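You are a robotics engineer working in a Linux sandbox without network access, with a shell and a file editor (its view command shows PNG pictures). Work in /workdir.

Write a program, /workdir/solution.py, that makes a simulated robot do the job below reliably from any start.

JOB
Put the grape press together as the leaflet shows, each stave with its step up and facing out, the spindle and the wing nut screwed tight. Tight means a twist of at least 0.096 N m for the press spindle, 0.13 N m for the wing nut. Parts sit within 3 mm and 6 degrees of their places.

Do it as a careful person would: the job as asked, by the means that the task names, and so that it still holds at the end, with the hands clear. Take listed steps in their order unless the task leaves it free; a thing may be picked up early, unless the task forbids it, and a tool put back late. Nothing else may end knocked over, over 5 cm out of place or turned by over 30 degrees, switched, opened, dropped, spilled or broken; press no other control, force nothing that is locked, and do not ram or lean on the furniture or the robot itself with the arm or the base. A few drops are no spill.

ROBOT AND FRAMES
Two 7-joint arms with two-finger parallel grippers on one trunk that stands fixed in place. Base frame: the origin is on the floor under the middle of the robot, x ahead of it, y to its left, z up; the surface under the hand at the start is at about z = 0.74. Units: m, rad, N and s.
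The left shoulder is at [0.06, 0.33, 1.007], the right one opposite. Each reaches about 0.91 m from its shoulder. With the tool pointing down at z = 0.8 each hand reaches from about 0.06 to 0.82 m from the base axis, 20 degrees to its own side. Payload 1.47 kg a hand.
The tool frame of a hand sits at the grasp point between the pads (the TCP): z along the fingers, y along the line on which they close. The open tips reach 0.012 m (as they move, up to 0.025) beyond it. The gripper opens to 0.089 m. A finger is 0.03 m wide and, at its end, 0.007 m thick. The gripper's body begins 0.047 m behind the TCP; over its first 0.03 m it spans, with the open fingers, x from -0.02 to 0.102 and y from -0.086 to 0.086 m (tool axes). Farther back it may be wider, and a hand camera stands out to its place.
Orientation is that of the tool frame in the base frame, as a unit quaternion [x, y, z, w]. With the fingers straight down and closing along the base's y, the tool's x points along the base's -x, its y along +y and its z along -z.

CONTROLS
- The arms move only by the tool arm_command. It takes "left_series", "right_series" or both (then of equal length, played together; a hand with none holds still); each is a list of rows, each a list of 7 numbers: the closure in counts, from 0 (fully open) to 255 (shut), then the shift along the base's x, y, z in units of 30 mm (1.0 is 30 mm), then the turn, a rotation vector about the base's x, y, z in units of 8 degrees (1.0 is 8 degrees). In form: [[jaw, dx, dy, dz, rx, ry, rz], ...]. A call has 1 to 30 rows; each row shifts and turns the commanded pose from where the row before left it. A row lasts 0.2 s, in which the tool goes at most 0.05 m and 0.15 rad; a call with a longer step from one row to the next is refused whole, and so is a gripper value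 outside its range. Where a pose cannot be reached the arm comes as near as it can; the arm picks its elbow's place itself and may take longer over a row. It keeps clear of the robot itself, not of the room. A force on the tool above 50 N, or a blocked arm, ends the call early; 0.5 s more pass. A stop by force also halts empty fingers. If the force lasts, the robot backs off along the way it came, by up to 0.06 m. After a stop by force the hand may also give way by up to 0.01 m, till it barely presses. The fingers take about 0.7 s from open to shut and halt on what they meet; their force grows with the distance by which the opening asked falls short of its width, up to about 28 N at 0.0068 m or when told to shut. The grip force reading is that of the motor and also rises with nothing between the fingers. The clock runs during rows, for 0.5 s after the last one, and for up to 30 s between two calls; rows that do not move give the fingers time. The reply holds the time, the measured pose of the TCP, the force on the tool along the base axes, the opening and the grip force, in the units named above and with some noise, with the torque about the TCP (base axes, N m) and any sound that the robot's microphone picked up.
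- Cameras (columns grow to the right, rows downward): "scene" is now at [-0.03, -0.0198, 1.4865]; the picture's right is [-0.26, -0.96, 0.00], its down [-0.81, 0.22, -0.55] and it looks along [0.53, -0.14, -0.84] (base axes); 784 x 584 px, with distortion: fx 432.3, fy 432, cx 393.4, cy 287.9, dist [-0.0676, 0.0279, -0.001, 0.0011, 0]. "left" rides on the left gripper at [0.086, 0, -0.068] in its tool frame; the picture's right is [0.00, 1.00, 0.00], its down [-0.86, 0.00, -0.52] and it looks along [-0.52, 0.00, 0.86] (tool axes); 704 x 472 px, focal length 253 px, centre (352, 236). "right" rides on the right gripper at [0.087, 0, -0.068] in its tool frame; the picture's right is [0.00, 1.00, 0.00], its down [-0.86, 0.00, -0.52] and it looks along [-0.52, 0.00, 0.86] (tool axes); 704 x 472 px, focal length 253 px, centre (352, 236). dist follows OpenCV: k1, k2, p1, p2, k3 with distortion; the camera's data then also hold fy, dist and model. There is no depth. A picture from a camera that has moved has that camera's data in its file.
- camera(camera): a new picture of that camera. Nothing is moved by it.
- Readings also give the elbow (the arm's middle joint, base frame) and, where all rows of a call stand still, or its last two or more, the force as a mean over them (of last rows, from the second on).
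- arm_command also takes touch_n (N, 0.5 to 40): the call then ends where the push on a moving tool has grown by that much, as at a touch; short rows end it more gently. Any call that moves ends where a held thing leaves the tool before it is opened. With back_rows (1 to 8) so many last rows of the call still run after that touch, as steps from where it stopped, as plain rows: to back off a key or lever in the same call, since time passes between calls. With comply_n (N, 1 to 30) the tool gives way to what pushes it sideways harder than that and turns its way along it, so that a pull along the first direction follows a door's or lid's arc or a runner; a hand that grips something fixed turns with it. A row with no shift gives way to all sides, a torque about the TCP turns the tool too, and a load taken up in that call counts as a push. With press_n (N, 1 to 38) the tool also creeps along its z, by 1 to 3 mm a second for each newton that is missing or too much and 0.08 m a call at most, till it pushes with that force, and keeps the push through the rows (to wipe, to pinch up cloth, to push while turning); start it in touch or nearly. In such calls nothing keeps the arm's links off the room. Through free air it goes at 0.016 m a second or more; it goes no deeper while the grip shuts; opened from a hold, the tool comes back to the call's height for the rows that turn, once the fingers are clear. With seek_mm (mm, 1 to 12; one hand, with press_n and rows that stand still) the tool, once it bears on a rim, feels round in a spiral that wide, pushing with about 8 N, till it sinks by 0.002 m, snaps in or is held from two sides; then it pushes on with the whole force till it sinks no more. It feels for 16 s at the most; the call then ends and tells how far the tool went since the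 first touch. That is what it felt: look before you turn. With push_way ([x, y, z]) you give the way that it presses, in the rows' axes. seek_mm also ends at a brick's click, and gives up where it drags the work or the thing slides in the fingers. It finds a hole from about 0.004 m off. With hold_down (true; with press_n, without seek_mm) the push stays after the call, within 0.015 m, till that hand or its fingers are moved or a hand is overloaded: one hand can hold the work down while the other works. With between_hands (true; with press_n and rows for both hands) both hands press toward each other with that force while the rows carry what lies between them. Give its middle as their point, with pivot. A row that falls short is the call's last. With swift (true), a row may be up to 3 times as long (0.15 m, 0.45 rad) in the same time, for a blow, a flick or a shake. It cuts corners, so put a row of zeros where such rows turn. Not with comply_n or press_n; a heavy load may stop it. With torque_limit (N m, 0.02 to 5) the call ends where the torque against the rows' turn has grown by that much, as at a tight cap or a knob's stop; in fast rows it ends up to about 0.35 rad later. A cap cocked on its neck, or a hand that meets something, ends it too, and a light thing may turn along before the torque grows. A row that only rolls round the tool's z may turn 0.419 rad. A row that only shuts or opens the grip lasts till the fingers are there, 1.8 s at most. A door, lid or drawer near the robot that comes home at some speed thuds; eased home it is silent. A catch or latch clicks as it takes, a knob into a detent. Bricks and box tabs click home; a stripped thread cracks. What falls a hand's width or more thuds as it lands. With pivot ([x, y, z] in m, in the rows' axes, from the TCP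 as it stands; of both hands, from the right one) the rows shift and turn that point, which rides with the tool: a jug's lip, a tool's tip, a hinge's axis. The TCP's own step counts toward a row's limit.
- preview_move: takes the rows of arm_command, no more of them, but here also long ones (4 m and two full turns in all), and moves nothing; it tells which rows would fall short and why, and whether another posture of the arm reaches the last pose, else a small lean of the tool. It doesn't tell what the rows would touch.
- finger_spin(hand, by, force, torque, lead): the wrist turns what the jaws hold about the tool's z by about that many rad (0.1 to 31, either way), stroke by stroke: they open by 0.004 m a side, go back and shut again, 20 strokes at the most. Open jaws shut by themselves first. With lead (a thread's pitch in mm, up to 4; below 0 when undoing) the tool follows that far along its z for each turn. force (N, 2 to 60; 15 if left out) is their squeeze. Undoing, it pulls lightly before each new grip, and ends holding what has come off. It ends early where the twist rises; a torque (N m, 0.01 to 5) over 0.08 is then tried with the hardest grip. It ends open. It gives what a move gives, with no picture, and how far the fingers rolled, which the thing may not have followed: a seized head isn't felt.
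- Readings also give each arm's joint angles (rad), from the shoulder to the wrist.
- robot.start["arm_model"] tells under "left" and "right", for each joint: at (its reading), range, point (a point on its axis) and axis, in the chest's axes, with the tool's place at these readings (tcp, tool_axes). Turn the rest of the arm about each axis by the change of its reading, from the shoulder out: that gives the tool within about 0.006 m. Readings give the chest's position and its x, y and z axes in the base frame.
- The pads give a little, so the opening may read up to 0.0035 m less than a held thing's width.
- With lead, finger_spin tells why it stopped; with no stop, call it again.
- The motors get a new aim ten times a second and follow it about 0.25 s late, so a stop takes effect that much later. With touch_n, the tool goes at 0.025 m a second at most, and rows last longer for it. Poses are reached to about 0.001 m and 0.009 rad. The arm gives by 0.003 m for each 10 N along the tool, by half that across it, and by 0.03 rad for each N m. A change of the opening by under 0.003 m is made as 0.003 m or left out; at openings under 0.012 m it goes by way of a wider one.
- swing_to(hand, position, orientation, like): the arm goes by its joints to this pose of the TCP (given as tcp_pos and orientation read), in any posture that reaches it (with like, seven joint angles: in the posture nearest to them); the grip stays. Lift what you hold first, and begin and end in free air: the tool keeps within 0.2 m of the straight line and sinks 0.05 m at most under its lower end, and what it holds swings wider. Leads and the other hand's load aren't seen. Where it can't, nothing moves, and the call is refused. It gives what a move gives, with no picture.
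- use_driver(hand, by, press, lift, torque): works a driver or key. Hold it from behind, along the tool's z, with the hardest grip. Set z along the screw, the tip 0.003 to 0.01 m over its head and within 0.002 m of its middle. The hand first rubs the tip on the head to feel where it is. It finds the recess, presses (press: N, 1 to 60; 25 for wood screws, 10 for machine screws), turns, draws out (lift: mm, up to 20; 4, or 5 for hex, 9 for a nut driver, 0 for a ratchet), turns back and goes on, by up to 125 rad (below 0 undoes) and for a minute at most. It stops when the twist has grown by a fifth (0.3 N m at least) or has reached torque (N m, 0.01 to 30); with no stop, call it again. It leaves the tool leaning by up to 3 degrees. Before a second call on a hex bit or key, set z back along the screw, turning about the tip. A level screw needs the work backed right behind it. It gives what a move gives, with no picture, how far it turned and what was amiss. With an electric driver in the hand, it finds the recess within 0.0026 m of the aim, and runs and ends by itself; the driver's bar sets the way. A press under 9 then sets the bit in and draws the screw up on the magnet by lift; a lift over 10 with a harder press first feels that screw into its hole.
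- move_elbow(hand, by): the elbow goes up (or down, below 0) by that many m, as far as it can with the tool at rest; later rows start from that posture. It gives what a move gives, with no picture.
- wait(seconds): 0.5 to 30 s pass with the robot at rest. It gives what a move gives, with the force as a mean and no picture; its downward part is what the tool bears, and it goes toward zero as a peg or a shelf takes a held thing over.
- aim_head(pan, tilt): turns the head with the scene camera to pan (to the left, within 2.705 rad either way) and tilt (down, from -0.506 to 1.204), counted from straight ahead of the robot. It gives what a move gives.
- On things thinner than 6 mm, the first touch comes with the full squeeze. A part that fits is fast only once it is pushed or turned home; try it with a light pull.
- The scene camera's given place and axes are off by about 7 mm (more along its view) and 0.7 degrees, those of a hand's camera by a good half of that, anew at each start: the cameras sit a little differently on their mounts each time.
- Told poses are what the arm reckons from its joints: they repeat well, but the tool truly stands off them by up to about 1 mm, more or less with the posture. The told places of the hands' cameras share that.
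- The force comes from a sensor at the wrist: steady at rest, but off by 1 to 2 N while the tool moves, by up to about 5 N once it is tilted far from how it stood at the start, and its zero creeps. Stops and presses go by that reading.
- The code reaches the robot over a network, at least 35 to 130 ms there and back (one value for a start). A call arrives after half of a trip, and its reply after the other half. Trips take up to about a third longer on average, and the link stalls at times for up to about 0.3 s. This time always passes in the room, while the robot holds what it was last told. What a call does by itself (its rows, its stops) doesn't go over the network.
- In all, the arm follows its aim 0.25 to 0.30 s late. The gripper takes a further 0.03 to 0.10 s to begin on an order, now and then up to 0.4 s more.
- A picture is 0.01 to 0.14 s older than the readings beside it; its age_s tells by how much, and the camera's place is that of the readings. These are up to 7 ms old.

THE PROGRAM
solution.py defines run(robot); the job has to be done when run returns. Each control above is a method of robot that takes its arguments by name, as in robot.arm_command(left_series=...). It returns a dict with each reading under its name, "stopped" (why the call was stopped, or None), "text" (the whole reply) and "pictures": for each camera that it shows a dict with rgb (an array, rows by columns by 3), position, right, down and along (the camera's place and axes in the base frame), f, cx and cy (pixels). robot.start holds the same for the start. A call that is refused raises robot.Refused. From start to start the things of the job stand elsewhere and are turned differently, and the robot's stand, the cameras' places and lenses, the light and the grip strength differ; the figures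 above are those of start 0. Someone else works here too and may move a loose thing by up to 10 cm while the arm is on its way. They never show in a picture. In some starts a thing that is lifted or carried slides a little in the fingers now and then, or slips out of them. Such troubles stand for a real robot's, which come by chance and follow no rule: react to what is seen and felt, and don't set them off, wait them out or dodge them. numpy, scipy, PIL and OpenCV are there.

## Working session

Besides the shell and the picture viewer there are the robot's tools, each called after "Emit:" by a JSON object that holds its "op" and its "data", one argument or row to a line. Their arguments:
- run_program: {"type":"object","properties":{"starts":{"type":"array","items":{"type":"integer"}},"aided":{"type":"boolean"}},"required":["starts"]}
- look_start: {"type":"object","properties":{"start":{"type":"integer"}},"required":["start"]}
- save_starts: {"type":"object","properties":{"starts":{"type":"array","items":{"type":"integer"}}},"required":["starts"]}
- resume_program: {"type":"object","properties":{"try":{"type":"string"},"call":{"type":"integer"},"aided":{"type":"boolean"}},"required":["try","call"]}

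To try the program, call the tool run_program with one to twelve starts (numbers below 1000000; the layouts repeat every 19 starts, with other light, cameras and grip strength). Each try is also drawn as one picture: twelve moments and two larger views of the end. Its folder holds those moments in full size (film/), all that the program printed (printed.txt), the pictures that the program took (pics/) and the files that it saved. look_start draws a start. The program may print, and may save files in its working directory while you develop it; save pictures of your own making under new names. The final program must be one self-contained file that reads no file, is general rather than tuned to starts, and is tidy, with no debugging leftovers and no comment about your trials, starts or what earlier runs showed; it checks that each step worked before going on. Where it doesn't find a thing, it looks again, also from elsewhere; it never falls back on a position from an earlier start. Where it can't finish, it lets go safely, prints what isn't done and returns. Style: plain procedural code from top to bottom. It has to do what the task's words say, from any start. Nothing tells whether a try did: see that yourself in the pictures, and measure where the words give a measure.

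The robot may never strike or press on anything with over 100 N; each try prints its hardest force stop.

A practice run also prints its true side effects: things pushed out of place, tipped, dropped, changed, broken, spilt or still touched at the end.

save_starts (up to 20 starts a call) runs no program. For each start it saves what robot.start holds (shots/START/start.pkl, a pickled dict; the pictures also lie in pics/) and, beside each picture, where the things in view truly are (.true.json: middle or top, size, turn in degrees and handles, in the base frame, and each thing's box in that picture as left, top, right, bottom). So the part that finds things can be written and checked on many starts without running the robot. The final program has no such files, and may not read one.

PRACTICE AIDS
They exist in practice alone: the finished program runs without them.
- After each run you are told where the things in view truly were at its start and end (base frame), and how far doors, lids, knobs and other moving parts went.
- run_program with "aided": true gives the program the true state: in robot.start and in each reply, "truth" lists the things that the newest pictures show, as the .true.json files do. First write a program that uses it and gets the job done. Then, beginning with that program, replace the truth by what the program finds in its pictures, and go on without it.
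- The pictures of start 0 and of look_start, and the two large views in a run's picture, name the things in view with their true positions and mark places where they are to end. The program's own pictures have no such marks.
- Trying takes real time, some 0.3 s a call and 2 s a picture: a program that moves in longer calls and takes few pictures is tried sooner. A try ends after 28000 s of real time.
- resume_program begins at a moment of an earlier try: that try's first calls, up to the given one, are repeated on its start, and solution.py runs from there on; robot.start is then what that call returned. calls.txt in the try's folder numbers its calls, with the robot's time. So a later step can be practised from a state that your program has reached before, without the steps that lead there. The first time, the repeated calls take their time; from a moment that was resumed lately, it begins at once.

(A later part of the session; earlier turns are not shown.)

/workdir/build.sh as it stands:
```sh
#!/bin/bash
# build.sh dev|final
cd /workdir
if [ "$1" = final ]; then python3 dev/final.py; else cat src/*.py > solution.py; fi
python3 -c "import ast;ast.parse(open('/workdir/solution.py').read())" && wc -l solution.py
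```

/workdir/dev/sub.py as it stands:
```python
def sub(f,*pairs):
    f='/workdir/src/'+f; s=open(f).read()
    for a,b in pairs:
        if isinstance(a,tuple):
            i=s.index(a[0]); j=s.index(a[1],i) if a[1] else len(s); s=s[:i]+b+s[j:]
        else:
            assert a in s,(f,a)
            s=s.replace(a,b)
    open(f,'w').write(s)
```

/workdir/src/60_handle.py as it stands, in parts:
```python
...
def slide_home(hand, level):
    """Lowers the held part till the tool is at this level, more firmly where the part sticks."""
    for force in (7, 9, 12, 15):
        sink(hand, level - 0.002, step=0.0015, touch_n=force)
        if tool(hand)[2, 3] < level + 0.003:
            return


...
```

```bash
cd /workdir && grep -n "TROUBLE\|SET drain\|SET pocket\|SET spindle\|SET press\|SET block\|SET top\|confirm.*drain\|stands_at.*\(drain\|plate\|pocket\|block\)" runs/027_start121/log.txt | cut -c1-170; grep -B16 -A12 "SET drain" runs/027_start121/log.txt | cut -c1-190; grep -B10 -A9 "SET pressing" runs/027_start121/log.txt | cut -c1-190;  grep -B8 -A3 "SET block" runs/027_start121/log.txt | cut -c1-190
```

```text
93:  SET drain disc right calls 10 off [-1.6  0.8  0. ]
98:   FIT v94 stands_at/refit drain disc [562.8 -90.2 780.3|77.7 t0.0] q0.94 moved [0.1 -0.2 -0.1|2.7 t0.0]
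119:  SET pocket hoop right calls 4 off [ 0.   0.  -0.4]
124:   FIT v116 stands_at/refit pocket hoop [561.4 -90.7 780.8|-0.2 t0.0] q0.96 moved [-0.1 -0.4 0.1|-0.2 t0.0]
639:  SET top hoop left calls 4 off [ 0.1 -0.  -1.3]
663:  SET spindle right calls 4 off [-0.   0.7  0.4]
733:  SET pressing plate right calls 4 off [ 0.2  0.4 -1.6]
738:   FIT v655 stands_at/refit pressing plate [563.3 -90.0 796.9|60.5 t0.0] q0.79 moved [1.7 0.4 0.2|0.8 t0.0]
762:  SET block left calls 7 off [ 0.4 -1.1  4.2]
767:   FIT v681 stands_at/refit block [562.3 -91.3 853.3|-44.9 t0.0] q0.87 moved [-0.9 -0.4 0.3|0.1 t0.0]
775:TROUBLE c684 the left arm can't get to [0.4 0.3 1. ]
782:TROUBLE c686 the left arm can't get to [0.4 0.3 1. ]
789:TROUBLE c688 the left arm can't get to [0.4 0.3 1. ]
796:TROUBLE c690 the left arm can't get to [0.4 0.3 1. ]
803:TROUBLE c692 the left arm can't get to [0.4 0.3 1. ]
 c76 147 r grasp/rise [409.4 -570.6 790.1|80.0 t0.1] F[-0.3, 0.1, -1.0] T[-0.02, -0.04, -0.01] w41.2 
 c77 149 r bring/travel [409.6 -570.3 949.3|80.0 t0.2] F[-0.2, 0.0, -1.1] T[0.0, -0.04, 0.0] w41.2 
 c78 151 r travel/swing [562.2 -89.4 948.8|150.0 t0.3] F[-0.4, -0.1, -1.2] T[0.02, -0.06, -0.01] w41.2 
 c79 153 r bring/travel [562.1 -90.6 856.4|150.0 t0.3] F[-0.4, -0.3, -0.9] T[0.05, -0.06, -0.01] w41.2 
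  HELD drain disc [-0.4 -0.6  0.3] tilt 0.1
   FIT v80 bring/see_press press [561.9 -90.4 740.5|-0.0 t0.0] q0.92 moved [0.4 -0.4 -0.5|0.0 t0.0]
 c81 156 r put_on/set_in [562.2 -90.0 834.1|150.0 t0.3] F[-0.3, -0.3, -1.1] T[0.04, -0.04, -0.01] w41.2 
 c82 158 r put_on/set_in [562.2 -89.9 834.2|150.0 t0.3] F[-0.4, -0.1, -1.0] T[0.01, -0.05, -0.01] w41.2 
 c83 161 r sink/rise [562.1 -90.0 826.1|150.1 t0.3] F[-0.3, 0.1, -1.1] T[-0.01, -0.03, -0.01] w41.2 ['stopped in row 13 (right hand): TOUCH']
 c84 162 r set_in/rise [562.1 -90.0 831.6|150.0 t0.3] F[-0.5, 0.0, -1.1] T[0.01, -0.07, -0.01] w41.2 
 c85 163 r put_on/set_in [561.2 -89.2 832.1|150.1 t0.3] F[-0.2, -0.1, -1.1] T[0.01, -0.03, -0.01] w41.2 
 c86 166 r sink/rise [561.6 -89.1 826.1|150.0 t0.3] F[-0.1, -0.2, 0.4] T[0.03, -0.04, 0.0] w41.2 ['stopped in row 11 (right hand): TOUCH']
 c87 167 r set_in/rise [561.2 -89.2 831.8|150.1 t0.3] F[-0.4, 0.0, -1.0] T[0.0, -0.06, -0.02] w41.2 
 c88 169 r put_on/set_in [563.2 -89.8 831.9|150.0 t0.3] F[-0.5, 0.0, -1.1] T[0.0, -0.07, 0.0] w41.2 
 c89 173 r sink/rise [563.4 -89.9 818.5|150.0 t0.3] F[-0.3, -0.1, -0.9] T[0.01, -0.04, -0.01] w41.2 
 c90 175 r sink/rise [563.9 -89.9 810.1|150.0 t0.2] F[-1.3, -1.5, 2.1] T[0.14, -0.12, -0.04] w41.2 
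  SET drain disc right calls 10 off [-1.6  0.8  0. ]
 c91 176 r let_go/set_jaws [563.6 -89.7 808.9|150.0 t0.2] F[-0.4, -0.2, 0.3] T[0.03, -0.06, 0.0] w50.8 
 c92 178 r let_go/rise [563.5 -89.9 833.3|150.0 t0.2] F[-0.6, -0.2, 0.4] T[0.03, -0.08, -0.01] w50.8 
 c93 179 r put_on/confirm [563.3 -90.2 883.6|150.0 t0.2] F[-0.5, 0.1, 0.2] T[0.0, -0.07, 0.0] w50.8 
   FIT v94 confirm/see_press press [561.7 -90.3 740.5|-0.0 t0.0] q0.90 moved [-0.2 0.1 -0.6|-0.0 t0.0]
   FIT v94 stands_at/refit drain disc [562.8 -90.2 780.3|77.7 t0.0] q0.94 moved [0.1 -0.2 -0.1|2.7 t0.0]
STEP 02 the pocket hoop  call 94 cpu 50
 c95 181 r sight/travel [562.5 -90.2 940.6|150.0 t0.2] F[-0.2, -0.2, 0.3] T[0.04, -0.02, 0.0] w50.8 
 c96 183 r travel/swing [529.2 -359.9 940.4|119.7 t0.2] F[-0.5, -0.1, 0.1] T[0.02, -0.06, -0.01] w50.8 
 c97 186 r sight/travel [529.4 -361.5 844.5|119.7 t0.2] F[-0.4, 0.1, 0.5] T[-0.01, -0.05, 0.0] w50.8 
 c98 187 r sight/set_jaws [529.3 -361.5 844.5|119.7 t0.2] F[-0.4, 0.1, 0.3] T[-0.01, -0.05, -0.01] w39.6 
   FIT v99 sight/refit pocket hoop [594.2 -325.3 740.9|-0.4 t0.0] q0.93 moved [0.1 0.4 -0.1|-0.1 t0.0]
 c100 189 r fetch/grasp [529.3 -362.2 809.8|119.6 t0.2] F[-0.5, 0.2, 0.4] T[-0.01, -0.07, -0.01] w39.6 
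 c642 1206 r grasp/set_jaws [421.4 -322.3 802.6|92.5 t0.1] F[-2.5, 0.9, 0.4] T[-0.09, -0.35, -0.01] w38.0 
 c643 1208 r grasp/rise [421.0 -322.3 822.9|92.5 t0.1] F[-1.7, 0.8, -1.1] T[-0.09, -0.25, -0.02] w38.0 
 c644 1210 r bring/travel [421.1 -322.3 1019.1|92.5 t0.1] F[-1.9, 0.8, -1.1] T[-0.08, -0.28, -0.01] w38.0 
 c645 1212 r travel/swing [561.9 -92.5 1019.5|149.8 t0.1] F[-1.9, 0.7, -1.3] T[-0.07, -0.27, -0.02] w38.0 
  HELD pressing plate [-0.4 -0.6  1.1] tilt 0.1
   FIT v647 bring/see_press press [561.6 -90.5 740.9|-0.2 t0.0] q0.76 moved [-0.1 0.1 -0.1|-0.0 t0.0]
 c648 1217 r put_on/set_in [562.3 -90.2 997.8|149.9 t0.1] F[-1.9, 0.7, -0.9] T[-0.07, -0.28, -0.01] w38.0 
 c649 1219 r put_on/set_in [562.3 -90.3 998.1|149.9 t0.1] F[-1.9, 1.0, -1.0] T[-0.11, -0.28, -0.01] w38.0 
 c650 1223 r sink/rise [562.5 -89.6 983.0|149.9 t0.1] F[-2.1, 0.9, -0.9] T[-0.1, -0.31, -0.01] w38.0 
 c651 1230 r sink/rise [562.1 -89.6 882.0|149.9 t0.1] F[-2.2, 1.1, -1.0] T[-0.12, -0.31, -0.02] w38.0 
  SET pressing plate right calls 4 off [ 0.2  0.4 -1.6]
 c652 1231 r let_go/set_jaws [562.1 -89.5 882.0|149.9 t0.1] F[-2.2, 1.1, 0.5] T[-0.13, -0.31, -0.02] w48.4 
 c653 1232 r let_go/rise [562.2 -89.6 907.5|149.9 t0.1] F[-2.1, 0.9, 0.4] T[-0.1, -0.3, -0.01] w48.4 
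 c654 1234 r put_on/confirm [561.8 -89.7 957.4|149.9 t0.1] F[-2.2, 0.7, 0.2] T[-0.08, -0.31, -0.01] w48.4 
   FIT v655 confirm/see_press press [561.8 -90.7 740.7|-0.4 t0.0] q0.75 moved [0.2 -0.2 -0.3|-0.1 t0.0]
   FIT v655 stands_at/refit pressing plate [563.3 -90.0 796.9|60.5 t0.0] q0.79 moved [1.7 0.4 0.2|0.8 t0.0]
STEP 18 the first block  call 655 cpu 69
 c656 1236 r sight/travel [561.5 -89.8 977.4|149.9 t0.1] F[-2.2, 1.1, 0.3] T[-0.14, -0.32, -0.02] w48.4 
 c657 1238 r travel/swing [300.1 -460.1 1099.8|-0.3 t0.3] F[-1.9, 0.9, 0.3] T[-0.1, -0.28, -0.02] w48.4 
 c658 1241 l travel/swing [553.7 430.6 977.0|-0.0 t32.0] F[0.7, 0.7, 1.5] T[-0.05, 0.18, -0.04] w14.0 
   FIT v670 bring/see_press press [562.0 -90.9 741.2|-0.2 t0.0] q0.79 moved [-0.0 -0.2 0.3|-0.1 t0.0]
 c671 1263 l put_on/set_in [553.9 -84.5 968.7|-45.3 t32.1] F[0.9, 0.1, 1.7] T[0.12, 0.19, -0.06] w52.0 
 c672 1264 l put_on/set_in [553.9 -84.4 968.7|-45.3 t32.1] F[1.1, 0.1, 1.7] T[0.13, 0.22, -0.07] w52.0 
 c673 1267 l sink/rise [554.5 -84.6 960.2|-45.3 t32.1] F[1.1, -0.2, 2.8] T[0.16, 0.24, -0.05] w52.0 ['stopped in row 14 (left hand): TOUCH']
 c674 1268 l set_in/rise [554.2 -84.6 966.2|-45.3 t32.1] F[0.9, 0.0, 1.9] T[0.15, 0.2, -0.04] w52.0 
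 c675 1270 l put_on/set_in [552.3 -84.2 966.4|-45.4 t32.0] F[1.0, 0.1, 1.6] T[0.13, 0.21, -0.06] w52.0 
 c676 1273 l sink/rise [553.2 -82.9 955.7|-45.2 t31.9] F[1.5, 2.2, 0.8] T[0.24, 0.2, -0.02] w52.0 ['stopped in row 12 (left hand): TOUCH']
 c677 1279 l sink/rise [553.3 -82.8 890.2|-45.4 t32.1] F[1.2, 1.4, 2.4] T[0.18, 0.21, -0.03] w52.0 ['stopped in row 29 (left hand): TOUCH']
  SET block left calls 7 off [ 0.4 -1.1  4.2]
 c678 1280 l let_go/set_jaws [553.3 -82.8 890.1|-45.4 t32.1] F[0.9, 0.0, 2.4] T[0.15, 0.21, -0.06] w61.6 
 c679 1282 l let_go/rise [553.1 -82.6 915.3|-45.4 t32.1] F[0.9, 0.0, 2.3] T[0.14, 0.22, -0.06] w61.6 
 c680 1283 l put_on/confirm [553.2 -82.5 965.7|-45.4 t32.1] F[1.1, 0.0, 2.1] T[0.15, 0.22, -0.06] w62.0 
```

```bash
cd /workdir && python3 - <<'E'
exec(open('/workdir/dev/sub.py').read())
sub('60_handle.py',('(7, 9, 12, 15)','(7, 10, 15, 20)'))
E
./build.sh dev; awk 'length>120' src/[1-8]*.py
```

```text
1294 solution.py
```

Emit:
{"op": "run_program", "data": {
  "starts": [133,134,135,136,137,138,140,142,147,150,151,143]
}}

```text
start 133: the program ran to its end; ended at 1364 s after 679 calls; force stops 0; side effects: none; picture: runs/030_start133/film.png
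truly, at the start (base frame, m): press base middle [0.499, -0.19, 0.774], turned -90.0 degrees; drain disc middle [0.357, -0.57, 0.748], turned 14.0 degrees; pocket hoop middle [0.545, -0.44, 0.751], turned -90.0 degrees; oak stave middle [0.539, 0.227, 0.798], turned -92.0 degrees; oak stave middle [0.538, 0.177, 0.798], turned -92.0 degrees; oak stave middle [0.536, 0.127, 0.798], turned -92.0 degrees; oak stave middle [0.534, 0.077, 0.798], turned -92.0 degrees; oak stave middle [0.532, 0.027, 0.798], turned -92.0 degrees; oak stave middle [0.53, -0.023, 0.798], turned -92.0 degrees; oak stave middle [0.599, 0.225, 0.798], turned -92.0 degrees; oak stave middle [0.598, 0.175, 0.798], turned -92.0 degrees; oak stave middle [0.596, 0.125, 0.798], turned -92.0 degrees; oak stave middle [0.594, 0.075, 0.798], turned -92.0 degrees; oak stave middle [0.592, 0.025, 0.798], turned -92.0 degrees; oak stave middle [0.59, -0.025, 0.798], turned -92.0 degrees; top hoop middle [0.373, 0.066, 0.75], turned -82.0 degrees
truly, at the end (base frame, m): press base middle [0.499, -0.19, 0.774], turned -90.0 degrees; pocket hoop middle [0.512, -0.189, 0.791], turned -90.0 degrees; oak stave middle [0.439, -0.19, 0.833], turned -90.0 degrees; oak stave middle [0.511, -0.116, 0.832], turned 180.0 degrees; oak stave middle [0.549, -0.126, 0.832], turned 150.0 degrees; oak stave middle [0.585, -0.19, 0.832], turned 90.0 degrees; oak stave middle [0.549, -0.254, 0.832], turned 30.0 degrees; oak stave middle [0.512, -0.263, 0.832], turned 0.0 degrees; oak stave middle [0.475, -0.125, 0.832], turned -150.0 degrees; oak stave middle [0.447, -0.153, 0.832], turned -120.0 degrees; oak stave middle [0.448, -0.226, 0.832], turned -60.0 degrees; oak stave middle [0.474, -0.254, 0.832], turned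 -30.0 degrees; oak stave middle [0.575, -0.152, 0.832], turned 120.0 degrees; oak stave middle [0.575, -0.227, 0.832], turned 60.0 degrees; top hoop middle [0.51, -0.19, 0.877], turned -128.0 degrees; pressing plate middle [0.512, -0.19, 0.824], turned -8.0 degrees
TROUBLE c526 the pressing plate isn't between the fingers
END calls 679 cpu 51

start 134: the program ran to its end; ended at 1429 s after 744 calls; force stops 0; side effects: none; picture: runs/030_start134/film.png
truly, at the start (base frame, m): press base middle [0.449, -0.14, 0.774], turned -90.0 degrees; drain disc middle [0.326, -0.671, 0.748], turned 149.0 degrees; pocket hoop middle [0.495, -0.39, 0.751], turned -90.0 degrees; oak stave middle [0.499, 0.313, 0.798], turned -96.0 degrees; oak stave middle [0.494, 0.264, 0.798], turned -96.0 degrees; oak stave middle [0.488, 0.214, 0.798], turned -96.0 degrees; oak stave middle [0.482, 0.164, 0.798], turned -96.0 degrees; oak stave middle [0.477, 0.115, 0.798], turned -96.0 degrees; oak stave middle [0.471, 0.065, 0.798], turned -96.0 degrees; oak stave middle [0.559, 0.306, 0.798], turned -96.0 degrees; oak stave middle [0.553, 0.257, 0.798], turned -96.0 degrees; oak stave middle [0.548, 0.207, 0.798], turned -96.0 degrees; oak stave middle [0.542, 0.157, 0.798], turned -96.0 degrees; oak stave middle [0.536, 0.108, 0.798], turned -96.0 degrees; oak stave middle [0.531, 0.058, 0.798], turned -96.0 degrees; top hoop middle [0.334, 0.073, 0.75], turned -86.0 degrees
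truly, at the end (base frame, m): press base middle [0.449, -0.14, 0.774], turned -90.0 degrees; pocket hoop middle [0.461, -0.14, 0.791], turned -90.0 degrees; oak stave middle [0.397, -0.177, 0.832], turned -60.0 degrees; oak stave middle [0.461, -0.066, 0.832], turned 180.0 degrees; oak stave middle [0.498, -0.076, 0.832], turned 150.0 degrees; oak stave middle [0.536, -0.14, 0.832], turned 90.0 degrees; oak stave middle [0.498, -0.204, 0.832], turned 30.0 degrees; oak stave middle [0.461, -0.214, 0.832], turned 0.0 degrees; oak stave middle [0.424, -0.077, 0.832], turned -150.0 degrees; oak stave middle [0.398, -0.103, 0.832], turned -120.0 degrees; oak stave middle [0.388, -0.14, 0.832], turned -90.0 degrees; oak stave middle [0.424, -0.204, 0.832], turned -30.0 degrees; oak stave middle [0.525, -0.104, 0.832], turned 120.0 degrees; oak stave middle [0.525, -0.177, 0.832], turned 60.0 degrees; top hoop middle [0.461, -0.139, 0.877], turned -152.0 degrees; pressing plate middle [0.461, -0.14, 0.824], turned 60.0 degrees
END calls 744 cpu 48

start 135: the program ran to its end; ended at 1499 s after 799 calls; force stops 0; side effects: none; picture: runs/030_start135/film.png
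truly, at the start (base frame, m): press base middle [0.599, -0.14, 0.774], turned -90.0 degrees; drain disc middle [0.44, -0.535, 0.748], turned 143.0 degrees; pocket hoop middle [0.635, -0.397, 0.751], turned -88.0 degrees; oak stave middle [0.654, 0.297, 0.798], turned -91.0 degrees; oak stave middle [0.653, 0.247, 0.798], turned -91.0 degrees; oak stave middle [0.652, 0.197, 0.798], turned -91.0 degrees; oak stave middle [0.651, 0.147, 0.798], turned -91.0 degrees; oak stave middle [0.649, 0.097, 0.798], turned -91.0 degrees; oak stave middle [0.648, 0.047, 0.798], turned -91.0 degrees; oak stave middle [0.714, 0.296, 0.798], turned -91.0 degrees; oak stave middle [0.713, 0.246, 0.798], turned -91.0 degrees; oak stave middle [0.712, 0.196, 0.798], turned -91.0 degrees; oak stave middle [0.71, 0.146, 0.798], turned -91.0 degrees; oak stave middle [0.709, 0.096, 0.798], turned -91.0 degrees; oak stave middle [0.708, 0.046, 0.798], turned -91.0 degrees; top hoop middle [0.5, 0.098, 0.75], turned -99.0 degrees
truly, at the end (base frame, m): press base middle [0.599, -0.14, 0.774], turned -90.0 degrees; pocket hoop middle [0.612, -0.14, 0.791], turned -90.0 degrees; oak stave middle [0.649, -0.076, 0.832], turned 150.0 degrees; oak stave middle [0.676, -0.103, 0.832], turned 120.0 degrees; oak stave middle [0.686, -0.14, 0.832], turned 90.0 degrees; oak stave middle [0.649, -0.204, 0.832], turned 30.0 degrees; oak stave middle [0.676, -0.177, 0.832], turned 60.0 degrees; oak stave middle [0.612, -0.214, 0.832], turned 0.0 degrees; oak stave middle [0.549, -0.103, 0.832], turned -120.0 degrees; oak stave middle [0.538, -0.141, 0.832], turned -90.0 degrees; oak stave middle [0.548, -0.177, 0.832], turned -60.0 degrees; oak stave middle [0.612, -0.066, 0.832], turned -180.0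 degrees; oak stave middle [0.575, -0.204, 0.832], turned -30.0 degrees; oak stave middle [0.575, -0.076, 0.832], turned -150.0 degrees; top hoop middle [0.612, -0.14, 0.877], turned -131.0 degrees; pressing plate middle [0.611, -0.14, 0.824], turned -52.0 degrees
TROUBLE c78 the drain disc isn't between the fingers
TROUBLE c689 the block slipped out of the fingers [805.0 225.9 887.0|-15.1 t32.1]
END calls 799 cpu 55

start 136: the program ran to its end; ended at 1602 s after 830 calls; force stops 0; side effects: none; picture: runs/030_start136/film.png
truly, at the start (base frame, m): press base middle [0.48, -0.041, 0.774], turned -87.0 degrees; drain disc middle [0.382, -0.509, 0.748], turned 96.0 degrees; pocket hoop middle [0.536, -0.288, 0.751], turned -91.0 degrees; oak stave middle [0.535, 0.355, 0.798], turned -67.0 degrees; oak stave middle [0.555, 0.309, 0.798], turned -67.0 degrees; oak stave middle [0.574, 0.263, 0.798], turned -67.0 degrees; oak stave middle [0.594, 0.217, 0.798], turned -67.0 degrees; oak stave middle [0.614, 0.171, 0.798], turned -67.0 degrees; oak stave middle [0.634, 0.125, 0.798], turned -67.0 degrees; oak stave middle [0.59, 0.378, 0.798], turned -67.0 degrees; oak stave middle [0.61, 0.333, 0.798], turned -67.0 degrees; oak stave middle [0.629, 0.287, 0.798], turned -67.0 degrees; oak stave middle [0.649, 0.241, 0.798], turned -67.0 degrees; oak stave middle [0.669, 0.195, 0.798], turned -67.0 degrees; oak stave middle [0.689, 0.149, 0.798], turned -67.0 degrees; top hoop middle [0.393, 0.192, 0.75], turned -89.0 degrees
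truly, at the end (base frame, m): press base middle [0.48, -0.041, 0.774], turned -87.0 degrees; pocket hoop middle [0.493, -0.041, 0.791], turned -87.0 degrees; oak stave middle [0.496, -0.115, 0.832], turned 3.0 degrees; oak stave middle [0.532, -0.104, 0.832], turned 33.0 degrees; oak stave middle [0.558, -0.075, 0.832], turned 62.0 degrees; oak stave middle [0.566, -0.037, 0.832], turned 92.0 degrees; oak stave middle [0.555, -0.001, 0.832], turned 122.0 degrees; oak stave middle [0.43, -0.081, 0.832], turned -57.0 degrees; oak stave middle [0.526, 0.024, 0.832], turned 153.0 degrees; oak stave middle [0.489, 0.033, 0.832], turned -177.0 degrees; oak stave middle [0.458, -0.107, 0.832], turned -28.0 degrees; oak stave middle [0.418, -0.045, 0.832], turned -87.0 degrees; oak stave middle [0.427, -0.007, 0.832], turned -117.0 degrees; oak stave middle [0.453, 0.021, 0.832], turned -148.0 degrees; top hoop middle [0.491, -0.041, 0.877], turned -165.0 degrees; pressing plate middle [0.494, -0.04, 0.824], turned -8.0 degrees
END calls 830 cpu 67

start 137: the program ran to its end; ended at 1514 s after 775 calls; force stops 0; side effects: none; picture: runs/030_start137/film.png
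truly, at the start (base frame, m): press base middle [0.449, -0.14, 0.774], turned -90.0 degrees; drain disc middle [0.313, -0.522, 0.748], turned 11.0 degrees; pocket hoop middle [0.493, -0.39, 0.751], turned -91.0 degrees; oak stave middle [0.54, 0.29, 0.798], turned -82.0 degrees; oak stave middle [0.547, 0.24, 0.798], turned -82.0 degrees; oak stave middle [0.554, 0.191, 0.798], turned -82.0 degrees; oak stave middle [0.561, 0.141, 0.798], turned -82.0 degrees; oak stave middle [0.569, 0.092, 0.798], turned -82.0 degrees; oak stave middle [0.576, 0.042, 0.798], turned -82.0 degrees; oak stave middle [0.599, 0.298, 0.798], turned -82.0 degrees; oak stave middle [0.606, 0.249, 0.798], turned -82.0 degrees; oak stave middle [0.613, 0.199, 0.798], turned -82.0 degrees; oak stave middle [0.621, 0.15, 0.798], turned -82.0 degrees; oak stave middle [0.628, 0.1, 0.798], turned -82.0 degrees; oak stave middle [0.635, 0.051, 0.798], turned -82.0 degrees; top hoop middle [0.352, 0.106, 0.75], turned -76.0 degrees
truly, at the end (base frame, m): press base middle [0.449, -0.14, 0.774], turned -90.0 degrees; pocket hoop middle [0.462, -0.14, 0.791], turned -90.0 degrees; oak stave middle [0.462, -0.066, 0.832], turned 180.0 degrees; oak stave middle [0.536, -0.14, 0.832], turned 90.0 degrees; oak stave middle [0.499, -0.076, 0.832], turned 150.0 degrees; oak stave middle [0.526, -0.177, 0.832], turned 60.0 degrees; oak stave middle [0.499, -0.204, 0.832], turned 30.0 degrees; oak stave middle [0.461, -0.214, 0.832], turned 0.0 degrees; oak stave middle [0.388, -0.14, 0.832], turned -90.0 degrees; oak stave middle [0.424, -0.204, 0.832], turned -30.0 degrees; oak stave middle [0.397, -0.177, 0.832], turned -60.0 degrees; oak stave middle [0.398, -0.103, 0.832], turned -120.0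 degrees; oak stave middle [0.426, -0.075, 0.832], turned -151.0 degrees; oak stave middle [0.526, -0.103, 0.832], turned 120.0 degrees; top hoop middle [0.461, -0.14, 0.877], turned -138.0 degrees; pressing plate middle [0.462, -0.139, 0.824], turned 6.0 degrees
TROUBLE c120 the pocket hoop slipped out of the fingers [426.7 -426.0 921.9|118.7 t0.1]
TROUBLE c694 the wing nut slipped out of the fingers [272.2 -58.0 793.2|56.6 t0.2]
END calls 775 cpu 66

start 138: the program ran to its end; ended at 1272 s after 653 calls; force stops 0; side effects: none; picture: runs/030_start138/film.png
truly, at the start (base frame, m): press base middle [0.449, -0.14, 0.774], turned -90.0 degrees; drain disc middle [0.335, -0.63, 0.748], turned -147.0 degrees; pocket hoop middle [0.495, -0.39, 0.751], turned -90.0 degrees; oak stave middle [0.532, 0.268, 0.798], turned -92.0 degrees; oak stave middle [0.53, 0.218, 0.798], turned -92.0 degrees; oak stave middle [0.528, 0.168, 0.798], turned -92.0 degrees; oak stave middle [0.526, 0.118, 0.798], turned -92.0 degrees; oak stave middle [0.524, 0.068, 0.798], turned -92.0 degrees; oak stave middle [0.521, 0.018, 0.798], turned -92.0 degrees; oak stave middle [0.592, 0.266, 0.798], turned -92.0 degrees; oak stave middle [0.59, 0.216, 0.798], turned -92.0 degrees; oak stave middle [0.588, 0.166, 0.798], turned -92.0 degrees; oak stave middle [0.586, 0.116, 0.798], turned -92.0 degrees; oak stave middle [0.584, 0.066, 0.798], turned -92.0 degrees; oak stave middle [0.581, 0.016, 0.798], turned -92.0 degrees; top hoop middle [0.324, 0.099, 0.75], turned 169.0 degrees
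truly, at the end (base frame, m): press base middle [0.449, -0.14, 0.774], turned -90.0 degrees; pocket hoop middle [0.461, -0.139, 0.791], turned -90.0 degrees; oak stave middle [0.397, -0.177, 0.832], turned -60.0 degrees; oak stave middle [0.461, -0.065, 0.832], turned -180.0 degrees; oak stave middle [0.498, -0.075, 0.832], turned 150.0 degrees; oak stave middle [0.535, -0.139, 0.832], turned 90.0 degrees; oak stave middle [0.499, -0.203, 0.832], turned 30.0 degrees; oak stave middle [0.462, -0.213, 0.832], turned 0.0 degrees; oak stave middle [0.424, -0.075, 0.832], turned -150.0 degrees; oak stave middle [0.397, -0.103, 0.832], turned -120.0 degrees; oak stave middle [0.387, -0.14, 0.832], turned -90.0 degrees; oak stave middle [0.425, -0.203, 0.832], turned -30.0 degrees; oak stave middle [0.525, -0.102, 0.832], turned 120.0 degrees; oak stave middle [0.526, -0.176, 0.832], turned 60.0 degrees; top hoop middle [0.461, -0.138, 0.877], turned 94.0 degrees; pressing plate middle [0.462, -0.14, 0.824], turned -4.0 degrees
TROUBLE c544 the block slipped out of the fingers [431.8 267.4 908.1|-58.3 t21.6]
END calls 653 cpu 47

start 140: the program ran to its end; ended at 1410 s after 714 calls; force stops 0; side effects: none; picture: runs/030_start140/film.png
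truly, at the start (base frame, m): press base middle [0.549, -0.09, 0.774], turned -90.0 degrees; drain disc middle [0.41, -0.57, 0.748], turned 0.0 degrees; pocket hoop middle [0.595, -0.324, 0.751], turned -90.0 degrees; oak stave middle [0.685, 0.35, 0.798], turned -100.0 degrees; oak stave middle [0.676, 0.3, 0.798], turned -100.0 degrees; oak stave middle [0.667, 0.251, 0.798], turned -100.0 degrees; oak stave middle [0.658, 0.202, 0.798], turned -100.0 degrees; oak stave middle [0.649, 0.153, 0.798], turned -100.0 degrees; oak stave middle [0.64, 0.104, 0.798], turned -100.0 degrees; oak stave middle [0.744, 0.339, 0.798], turned -100.0 degrees; oak stave middle [0.735, 0.29, 0.798], turned -100.0 degrees; oak stave middle [0.726, 0.24, 0.798], turned -100.0 degrees; oak stave middle [0.717, 0.191, 0.798], turned -100.0 degrees; oak stave middle [0.708, 0.142, 0.798], turned -100.0 degrees; oak stave middle [0.699, 0.093, 0.798], turned -100.0 degrees; top hoop middle [0.509, 0.133, 0.75], turned 174.0 degrees
truly, at the end (base frame, m): press base middle [0.549, -0.09, 0.774], turned -90.0 degrees; pocket hoop middle [0.562, -0.089, 0.791], turned -90.0 degrees; oak stave middle [0.525, -0.154, 0.832], turned -30.0 degrees; oak stave middle [0.625, -0.052, 0.832], turned 120.0 degrees; oak stave middle [0.635, -0.089, 0.832], turned 90.0 degrees; oak stave middle [0.626, -0.127, 0.832], turned 59.0 degrees; oak stave middle [0.598, -0.153, 0.832], turned 30.0 degrees; oak stave middle [0.561, -0.163, 0.832], turned -1.0 degrees; oak stave middle [0.525, -0.026, 0.832], turned -150.0 degrees; oak stave middle [0.498, -0.052, 0.832], turned -121.0 degrees; oak stave middle [0.487, -0.089, 0.832], turned -90.0 degrees; oak stave middle [0.497, -0.126, 0.832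], turned -60.0 degrees; oak stave middle [0.562, -0.016, 0.832], turned 180.0 degrees; oak stave middle [0.598, -0.025, 0.832], turned 150.0 degrees; top hoop middle [0.562, -0.087, 0.877], turned 147.0 degrees; pressing plate middle [0.561, -0.089, 0.824], turned -23.0 degrees
END calls 713 cpu 69

start 142: the program ran to its end; ended at 1612 s after 836 calls; force stops 0; side effects: none; picture: runs/030_start142/film.png
truly, at the start (base frame, m): press base middle [0.45, -0.04, 0.774], turned -90.0 degrees; drain disc middle [0.303, -0.402, 0.748], turned -97.0 degrees; pocket hoop middle [0.486, -0.3, 0.751], turned -89.0 degrees; oak stave middle [0.617, 0.386, 0.798], turned -100.0 degrees; oak stave middle [0.608, 0.337, 0.798], turned -100.0 degrees; oak stave middle [0.599, 0.287, 0.798], turned -100.0 degrees; oak stave middle [0.59, 0.238, 0.798], turned -100.0 degrees; oak stave middle [0.581, 0.189, 0.798], turned -100.0 degrees; oak stave middle [0.572, 0.14, 0.798], turned -100.0 degrees; oak stave middle [0.676, 0.375, 0.798], turned -100.0 degrees; oak stave middle [0.667, 0.326, 0.798], turned -100.0 degrees; oak stave middle [0.658, 0.277, 0.798], turned -100.0 degrees; oak stave middle [0.649, 0.227, 0.798], turned -100.0 degrees; oak stave middle [0.64, 0.178, 0.798], turned -100.0 degrees; oak stave middle [0.631, 0.129, 0.798], turned -100.0 degrees; top hoop middle [0.437, 0.186, 0.75], turned -85.0 degrees
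truly, at the end (base frame, m): press base middle [0.45, -0.04, 0.774], turned -90.0 degrees; pocket hoop middle [0.462, -0.04, 0.791], turned -90.0 degrees; oak stave middle [0.399, -0.077, 0.832], turned -60.0 degrees; oak stave middle [0.526, -0.002, 0.832], turned 120.0 degrees; oak stave middle [0.536, -0.039, 0.832], turned 90.0 degrees; oak stave middle [0.526, -0.076, 0.832], turned 60.0 degrees; oak stave middle [0.499, -0.103, 0.832], turned 30.0 degrees; oak stave middle [0.463, -0.113, 0.832], turned 0.0 degrees; oak stave middle [0.425, 0.024, 0.832], turned -150.0 degrees; oak stave middle [0.398, -0.003, 0.832], turned -120.0 degrees; oak stave middle [0.388, -0.04, 0.832], turned -90.0 degrees; oak stave middle [0.426, -0.104, 0.832], turned -30.0 degrees; oak stave middle [0.462, 0.034, 0.832], turned -180.0 degrees; oak stave middle [0.499, 0.025, 0.832], turned 150.0 degrees; top hoop middle [0.462, -0.038, 0.877], turned -130.0 degrees; pressing plate middle [0.463, -0.039, 0.824], turned 6.0 degrees
TROUBLE c708 the wing nut doesn't go in
TROUBLE c748 the thread of the wing nut didn't catch
END calls 836 cpu 67

start 147: the program ran to its end; ended at 1539 s after 805 calls; force stops 0; side effects: none; picture: runs/030_start147/film.png
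truly, at the start (base frame, m): press base middle [0.453, -0.092, 0.774], turned -91.0 degrees; drain disc middle [0.302, -0.485, 0.748], turned -80.0 degrees; pocket hoop middle [0.495, -0.34, 0.751], turned -90.0 degrees; oak stave middle [0.519, 0.332, 0.798], turned -97.0 degrees; oak stave middle [0.513, 0.282, 0.798], turned -97.0 degrees; oak stave middle [0.507, 0.232, 0.798], turned -97.0 degrees; oak stave middle [0.501, 0.183, 0.798], turned -97.0 degrees; oak stave middle [0.495, 0.133, 0.798], turned -97.0 degrees; oak stave middle [0.489, 0.083, 0.798], turned -97.0 degrees; oak stave middle [0.578, 0.325, 0.798], turned -97.0 degrees; oak stave middle [0.572, 0.275, 0.798], turned -97.0 degrees; oak stave middle [0.567, 0.225, 0.798], turned -97.0 degrees; oak stave middle [0.561, 0.176, 0.798], turned -97.0 degrees; oak stave middle [0.555, 0.126, 0.798], turned -97.0 degrees; oak stave middle [0.549, 0.076, 0.798], turned -97.0 degrees; top hoop middle [0.322, 0.153, 0.75], turned -98.0 degrees
truly, at the end (base frame, m): press base middle [0.454, -0.092, 0.774], turned -91.0 degrees; pocket hoop middle [0.466, -0.091, 0.791], turned -91.0 degrees; oak stave middle [0.505, -0.028, 0.832], turned 149.0 degrees; oak stave middle [0.531, -0.055, 0.832], turned 119.0 degrees; oak stave middle [0.54, -0.092, 0.832], turned 89.0 degrees; oak stave middle [0.53, -0.129, 0.832], turned 59.0 degrees; oak stave middle [0.502, -0.156, 0.832], turned 29.0 degrees; oak stave middle [0.465, -0.165, 0.832], turned -1.0 degrees; oak stave middle [0.43, -0.026, 0.832], turned -151.0 degrees; oak stave middle [0.402, -0.053, 0.832], turned -121.0 degrees; oak stave middle [0.392, -0.09, 0.832], turned -91.0 degrees; oak stave middle [0.402, -0.128, 0.832], turned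 -61.0 degrees; oak stave middle [0.468, -0.017, 0.832], turned 179.0 degrees; oak stave middle [0.429, -0.155, 0.832], turned -31.0 degrees; top hoop middle [0.466, -0.09, 0.877], turned 170.0 degrees; pressing plate middle [0.466, -0.091, 0.824], turned 5.0 degrees
TROUBLE c499 the pressing plate isn't between the fingers
TROUBLE c716 the wing nut doesn't go in
END calls 805 cpu 53

start 150: the program ran to its end; ended at 1456 s after 773 calls; force stops 0; side effects: none; picture: runs/030_start150/film.png
truly, at the start (base frame, m): press base middle [0.449, 0.01, 0.774], turned -90.0 degrees; drain disc middle [0.31, -0.423, 0.748], turned 157.0 degrees; pocket hoop middle [0.495, -0.24, 0.751], turned -90.0 degrees; oak stave middle [0.504, 0.43, 0.798], turned -87.0 degrees; oak stave middle [0.506, 0.38, 0.798], turned -87.0 degrees; oak stave middle [0.509, 0.331, 0.798], turned -87.0 degrees; oak stave middle [0.511, 0.281, 0.798], turned -87.0 degrees; oak stave middle [0.513, 0.231, 0.798], turned -87.0 degrees; oak stave middle [0.516, 0.181, 0.798], turned -87.0 degrees; oak stave middle [0.564, 0.433, 0.798], turned -87.0 degrees; oak stave middle [0.566, 0.383, 0.798], turned -87.0 degrees; oak stave middle [0.569, 0.333, 0.798], turned -87.0 degrees; oak stave middle [0.571, 0.283, 0.798], turned -87.0 degrees; oak stave middle [0.573, 0.233, 0.798], turned -87.0 degrees; oak stave middle [0.576, 0.184, 0.798], turned -87.0 degrees; top hoop middle [0.336, 0.233, 0.75], turned 97.0 degrees
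truly, at the end (base frame, m): press base middle [0.449, 0.01, 0.774], turned -90.0 degrees; pocket hoop middle [0.463, 0.011, 0.791], turned -90.0 degrees; oak stave middle [0.499, 0.075, 0.832], turned 150.0 degrees; oak stave middle [0.527, 0.048, 0.832], turned 120.0 degrees; oak stave middle [0.536, 0.011, 0.832], turned 90.0 degrees; oak stave middle [0.527, -0.025, 0.832], turned 60.0 degrees; oak stave middle [0.463, -0.063, 0.832], turned 0.0 degrees; oak stave middle [0.5, -0.053, 0.832], turned 31.0 degrees; oak stave middle [0.426, 0.076, 0.832], turned -150.0 degrees; oak stave middle [0.399, 0.047, 0.832], turned -120.0 degrees; oak stave middle [0.389, 0.011, 0.832], turned -91.0 degrees; oak stave middle [0.399, -0.027, 0.832], turned -60.0 degrees; oak stave middle [0.463, 0.085, 0.832], turned -180.0 degrees; oak stave middle [0.426, -0.053, 0.832], turned -30.0 degrees; top hoop middle [0.461, 0.011, 0.877], turned 7.0 degrees; pressing plate middle [0.462, 0.011, 0.824], turned -8.0 degrees
END calls 773 cpu 48

start 151: the program ran to its end; ended at 1411 s after 733 calls; force stops 0; side effects: none; picture: runs/030_start151/film.png
truly, at the start (base frame, m): press base middle [0.549, -0.04, 0.774], turned -90.0 degrees; drain disc middle [0.4, -0.543, 0.748], turned 48.0 degrees; pocket hoop middle [0.59, -0.276, 0.751], turned -91.0 degrees; oak stave middle [0.7, 0.383, 0.798], turned -108.0 degrees; oak stave middle [0.685, 0.336, 0.798], turned -108.0 degrees; oak stave middle [0.67, 0.288, 0.798], turned -108.0 degrees; oak stave middle [0.654, 0.24, 0.798], turned -108.0 degrees; oak stave middle [0.639, 0.193, 0.798], turned -108.0 degrees; oak stave middle [0.623, 0.145, 0.798], turned -108.0 degrees; oak stave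 middle [0.757, 0.365, 0.798], turned -108.0 degrees; oak stave middle [0.742, 0.317, 0.798], turned -108.0 degrees; oak stave middle [0.727, 0.27, 0.798], turned -108.0 degrees; oak stave middle [0.711, 0.222, 0.798], turned -108.0 degrees; oak stave middle [0.696, 0.174, 0.798], turned -108.0 degrees; oak stave middle [0.68, 0.127, 0.798], turned -108.0 degrees; top hoop middle [0.458, 0.18, 0.75], turned -99.0 degrees
truly, at the end (base frame, m): press base middle [0.549, -0.04, 0.774], turned -90.0 degrees; pocket hoop middle [0.561, -0.039, 0.791], turned -90.0 degrees; oak stave middle [0.487, -0.04, 0.832], turned -90.0 degrees; oak stave middle [0.561, 0.035, 0.832], turned 180.0 degrees; oak stave middle [0.635, -0.039, 0.832], turned 90.0 degrees; oak stave middle [0.625, -0.076, 0.832], turned 60.0 degrees; oak stave middle [0.598, -0.103, 0.832], turned 31.0 degrees; oak stave middle [0.562, -0.113, 0.832], turned 0.0 degrees; oak stave middle [0.524, 0.025, 0.832], turned -150.0 degrees; oak stave middle [0.497, -0.002, 0.832], turned -120.0 degrees; oak stave middle [0.497, -0.076, 0.832], turned -60.0 degrees; oak stave middle [0.524, -0.103, 0.832], turned -30.0 degrees; oak stave middle [0.598, 0.025, 0.832], turned 150.0 degrees; oak stave middle [0.625, -0.002, 0.832], turned 120.0 degrees; top hoop middle [0.56, -0.038, 0.877], turned -128.0 degrees; pressing plate middle [0.562, -0.039, 0.824], turned 127.0 degrees
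END calls 733 cpu 51

start 143: the program ran to its end; ended at 1339 s after 676 calls; force stops 0; side effects: none; picture: runs/030_start143/film.png
truly, at the start (base frame, m): press base middle [0.549, -0.04, 0.774], turned -90.0 degrees; drain disc middle [0.392, -0.526, 0.748], turned 88.0 degrees; pocket hoop middle [0.587, -0.312, 0.751], turned 89.0 degrees; oak stave middle [0.568, 0.429, 0.798], turned -85.0 degrees; oak stave middle [0.572, 0.379, 0.798], turned -85.0 degrees; oak stave middle [0.576, 0.329, 0.798], turned -85.0 degrees; oak stave middle [0.581, 0.279, 0.798], turned -85.0 degrees; oak stave middle [0.585, 0.229, 0.798], turned -85.0 degrees; oak stave middle [0.589, 0.18, 0.798], turned -85.0 degrees; oak stave middle [0.627, 0.434, 0.798], turned -85.0 degrees; oak stave middle [0.632, 0.384, 0.798], turned -85.0 degrees; oak stave middle [0.636, 0.334, 0.798], turned -85.0 degrees; oak stave middle [0.64, 0.284, 0.798], turned -85.0 degrees; oak stave middle [0.645, 0.235, 0.798], turned -85.0 degrees; oak stave middle [0.649, 0.185, 0.798], turned -85.0 degrees; top hoop middle [0.428, 0.234, 0.75], turned -11.0 degrees
truly, at the end (base frame, m): press base middle [0.549, -0.04, 0.774], turned -90.0 degrees; pocket hoop middle [0.562, -0.039, 0.791], turned 90.0 degrees; oak stave middle [0.6, 0.025, 0.832], turned 150.0 degrees; oak stave middle [0.627, -0.003, 0.832], turned 120.0 degrees; oak stave middle [0.637, -0.039, 0.832], turned 90.0 degrees; oak stave middle [0.599, -0.104, 0.832], turned 30.0 degrees; oak stave middle [0.562, -0.114, 0.832], turned 0.0 degrees; oak stave middle [0.626, -0.076, 0.832], turned 60.0 degrees; oak stave middle [0.525, 0.024, 0.832], turned -151.0 degrees; oak stave middle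 [0.498, -0.002, 0.832], turned -121.0 degrees; oak stave middle [0.489, -0.039, 0.832], turned -90.0 degrees; oak stave middle [0.526, -0.104, 0.832], turned -30.0 degrees; oak stave middle [0.563, 0.035, 0.832], turned 180.0 degrees; oak stave middle [0.498, -0.077, 0.832], turned -60.0 degrees; top hoop middle [0.562, -0.04, 0.877], turned -74.0 degrees; pressing plate middle [0.562, -0.04, 0.824], turned 87.0 degrees
END calls 676 cpu 53
```

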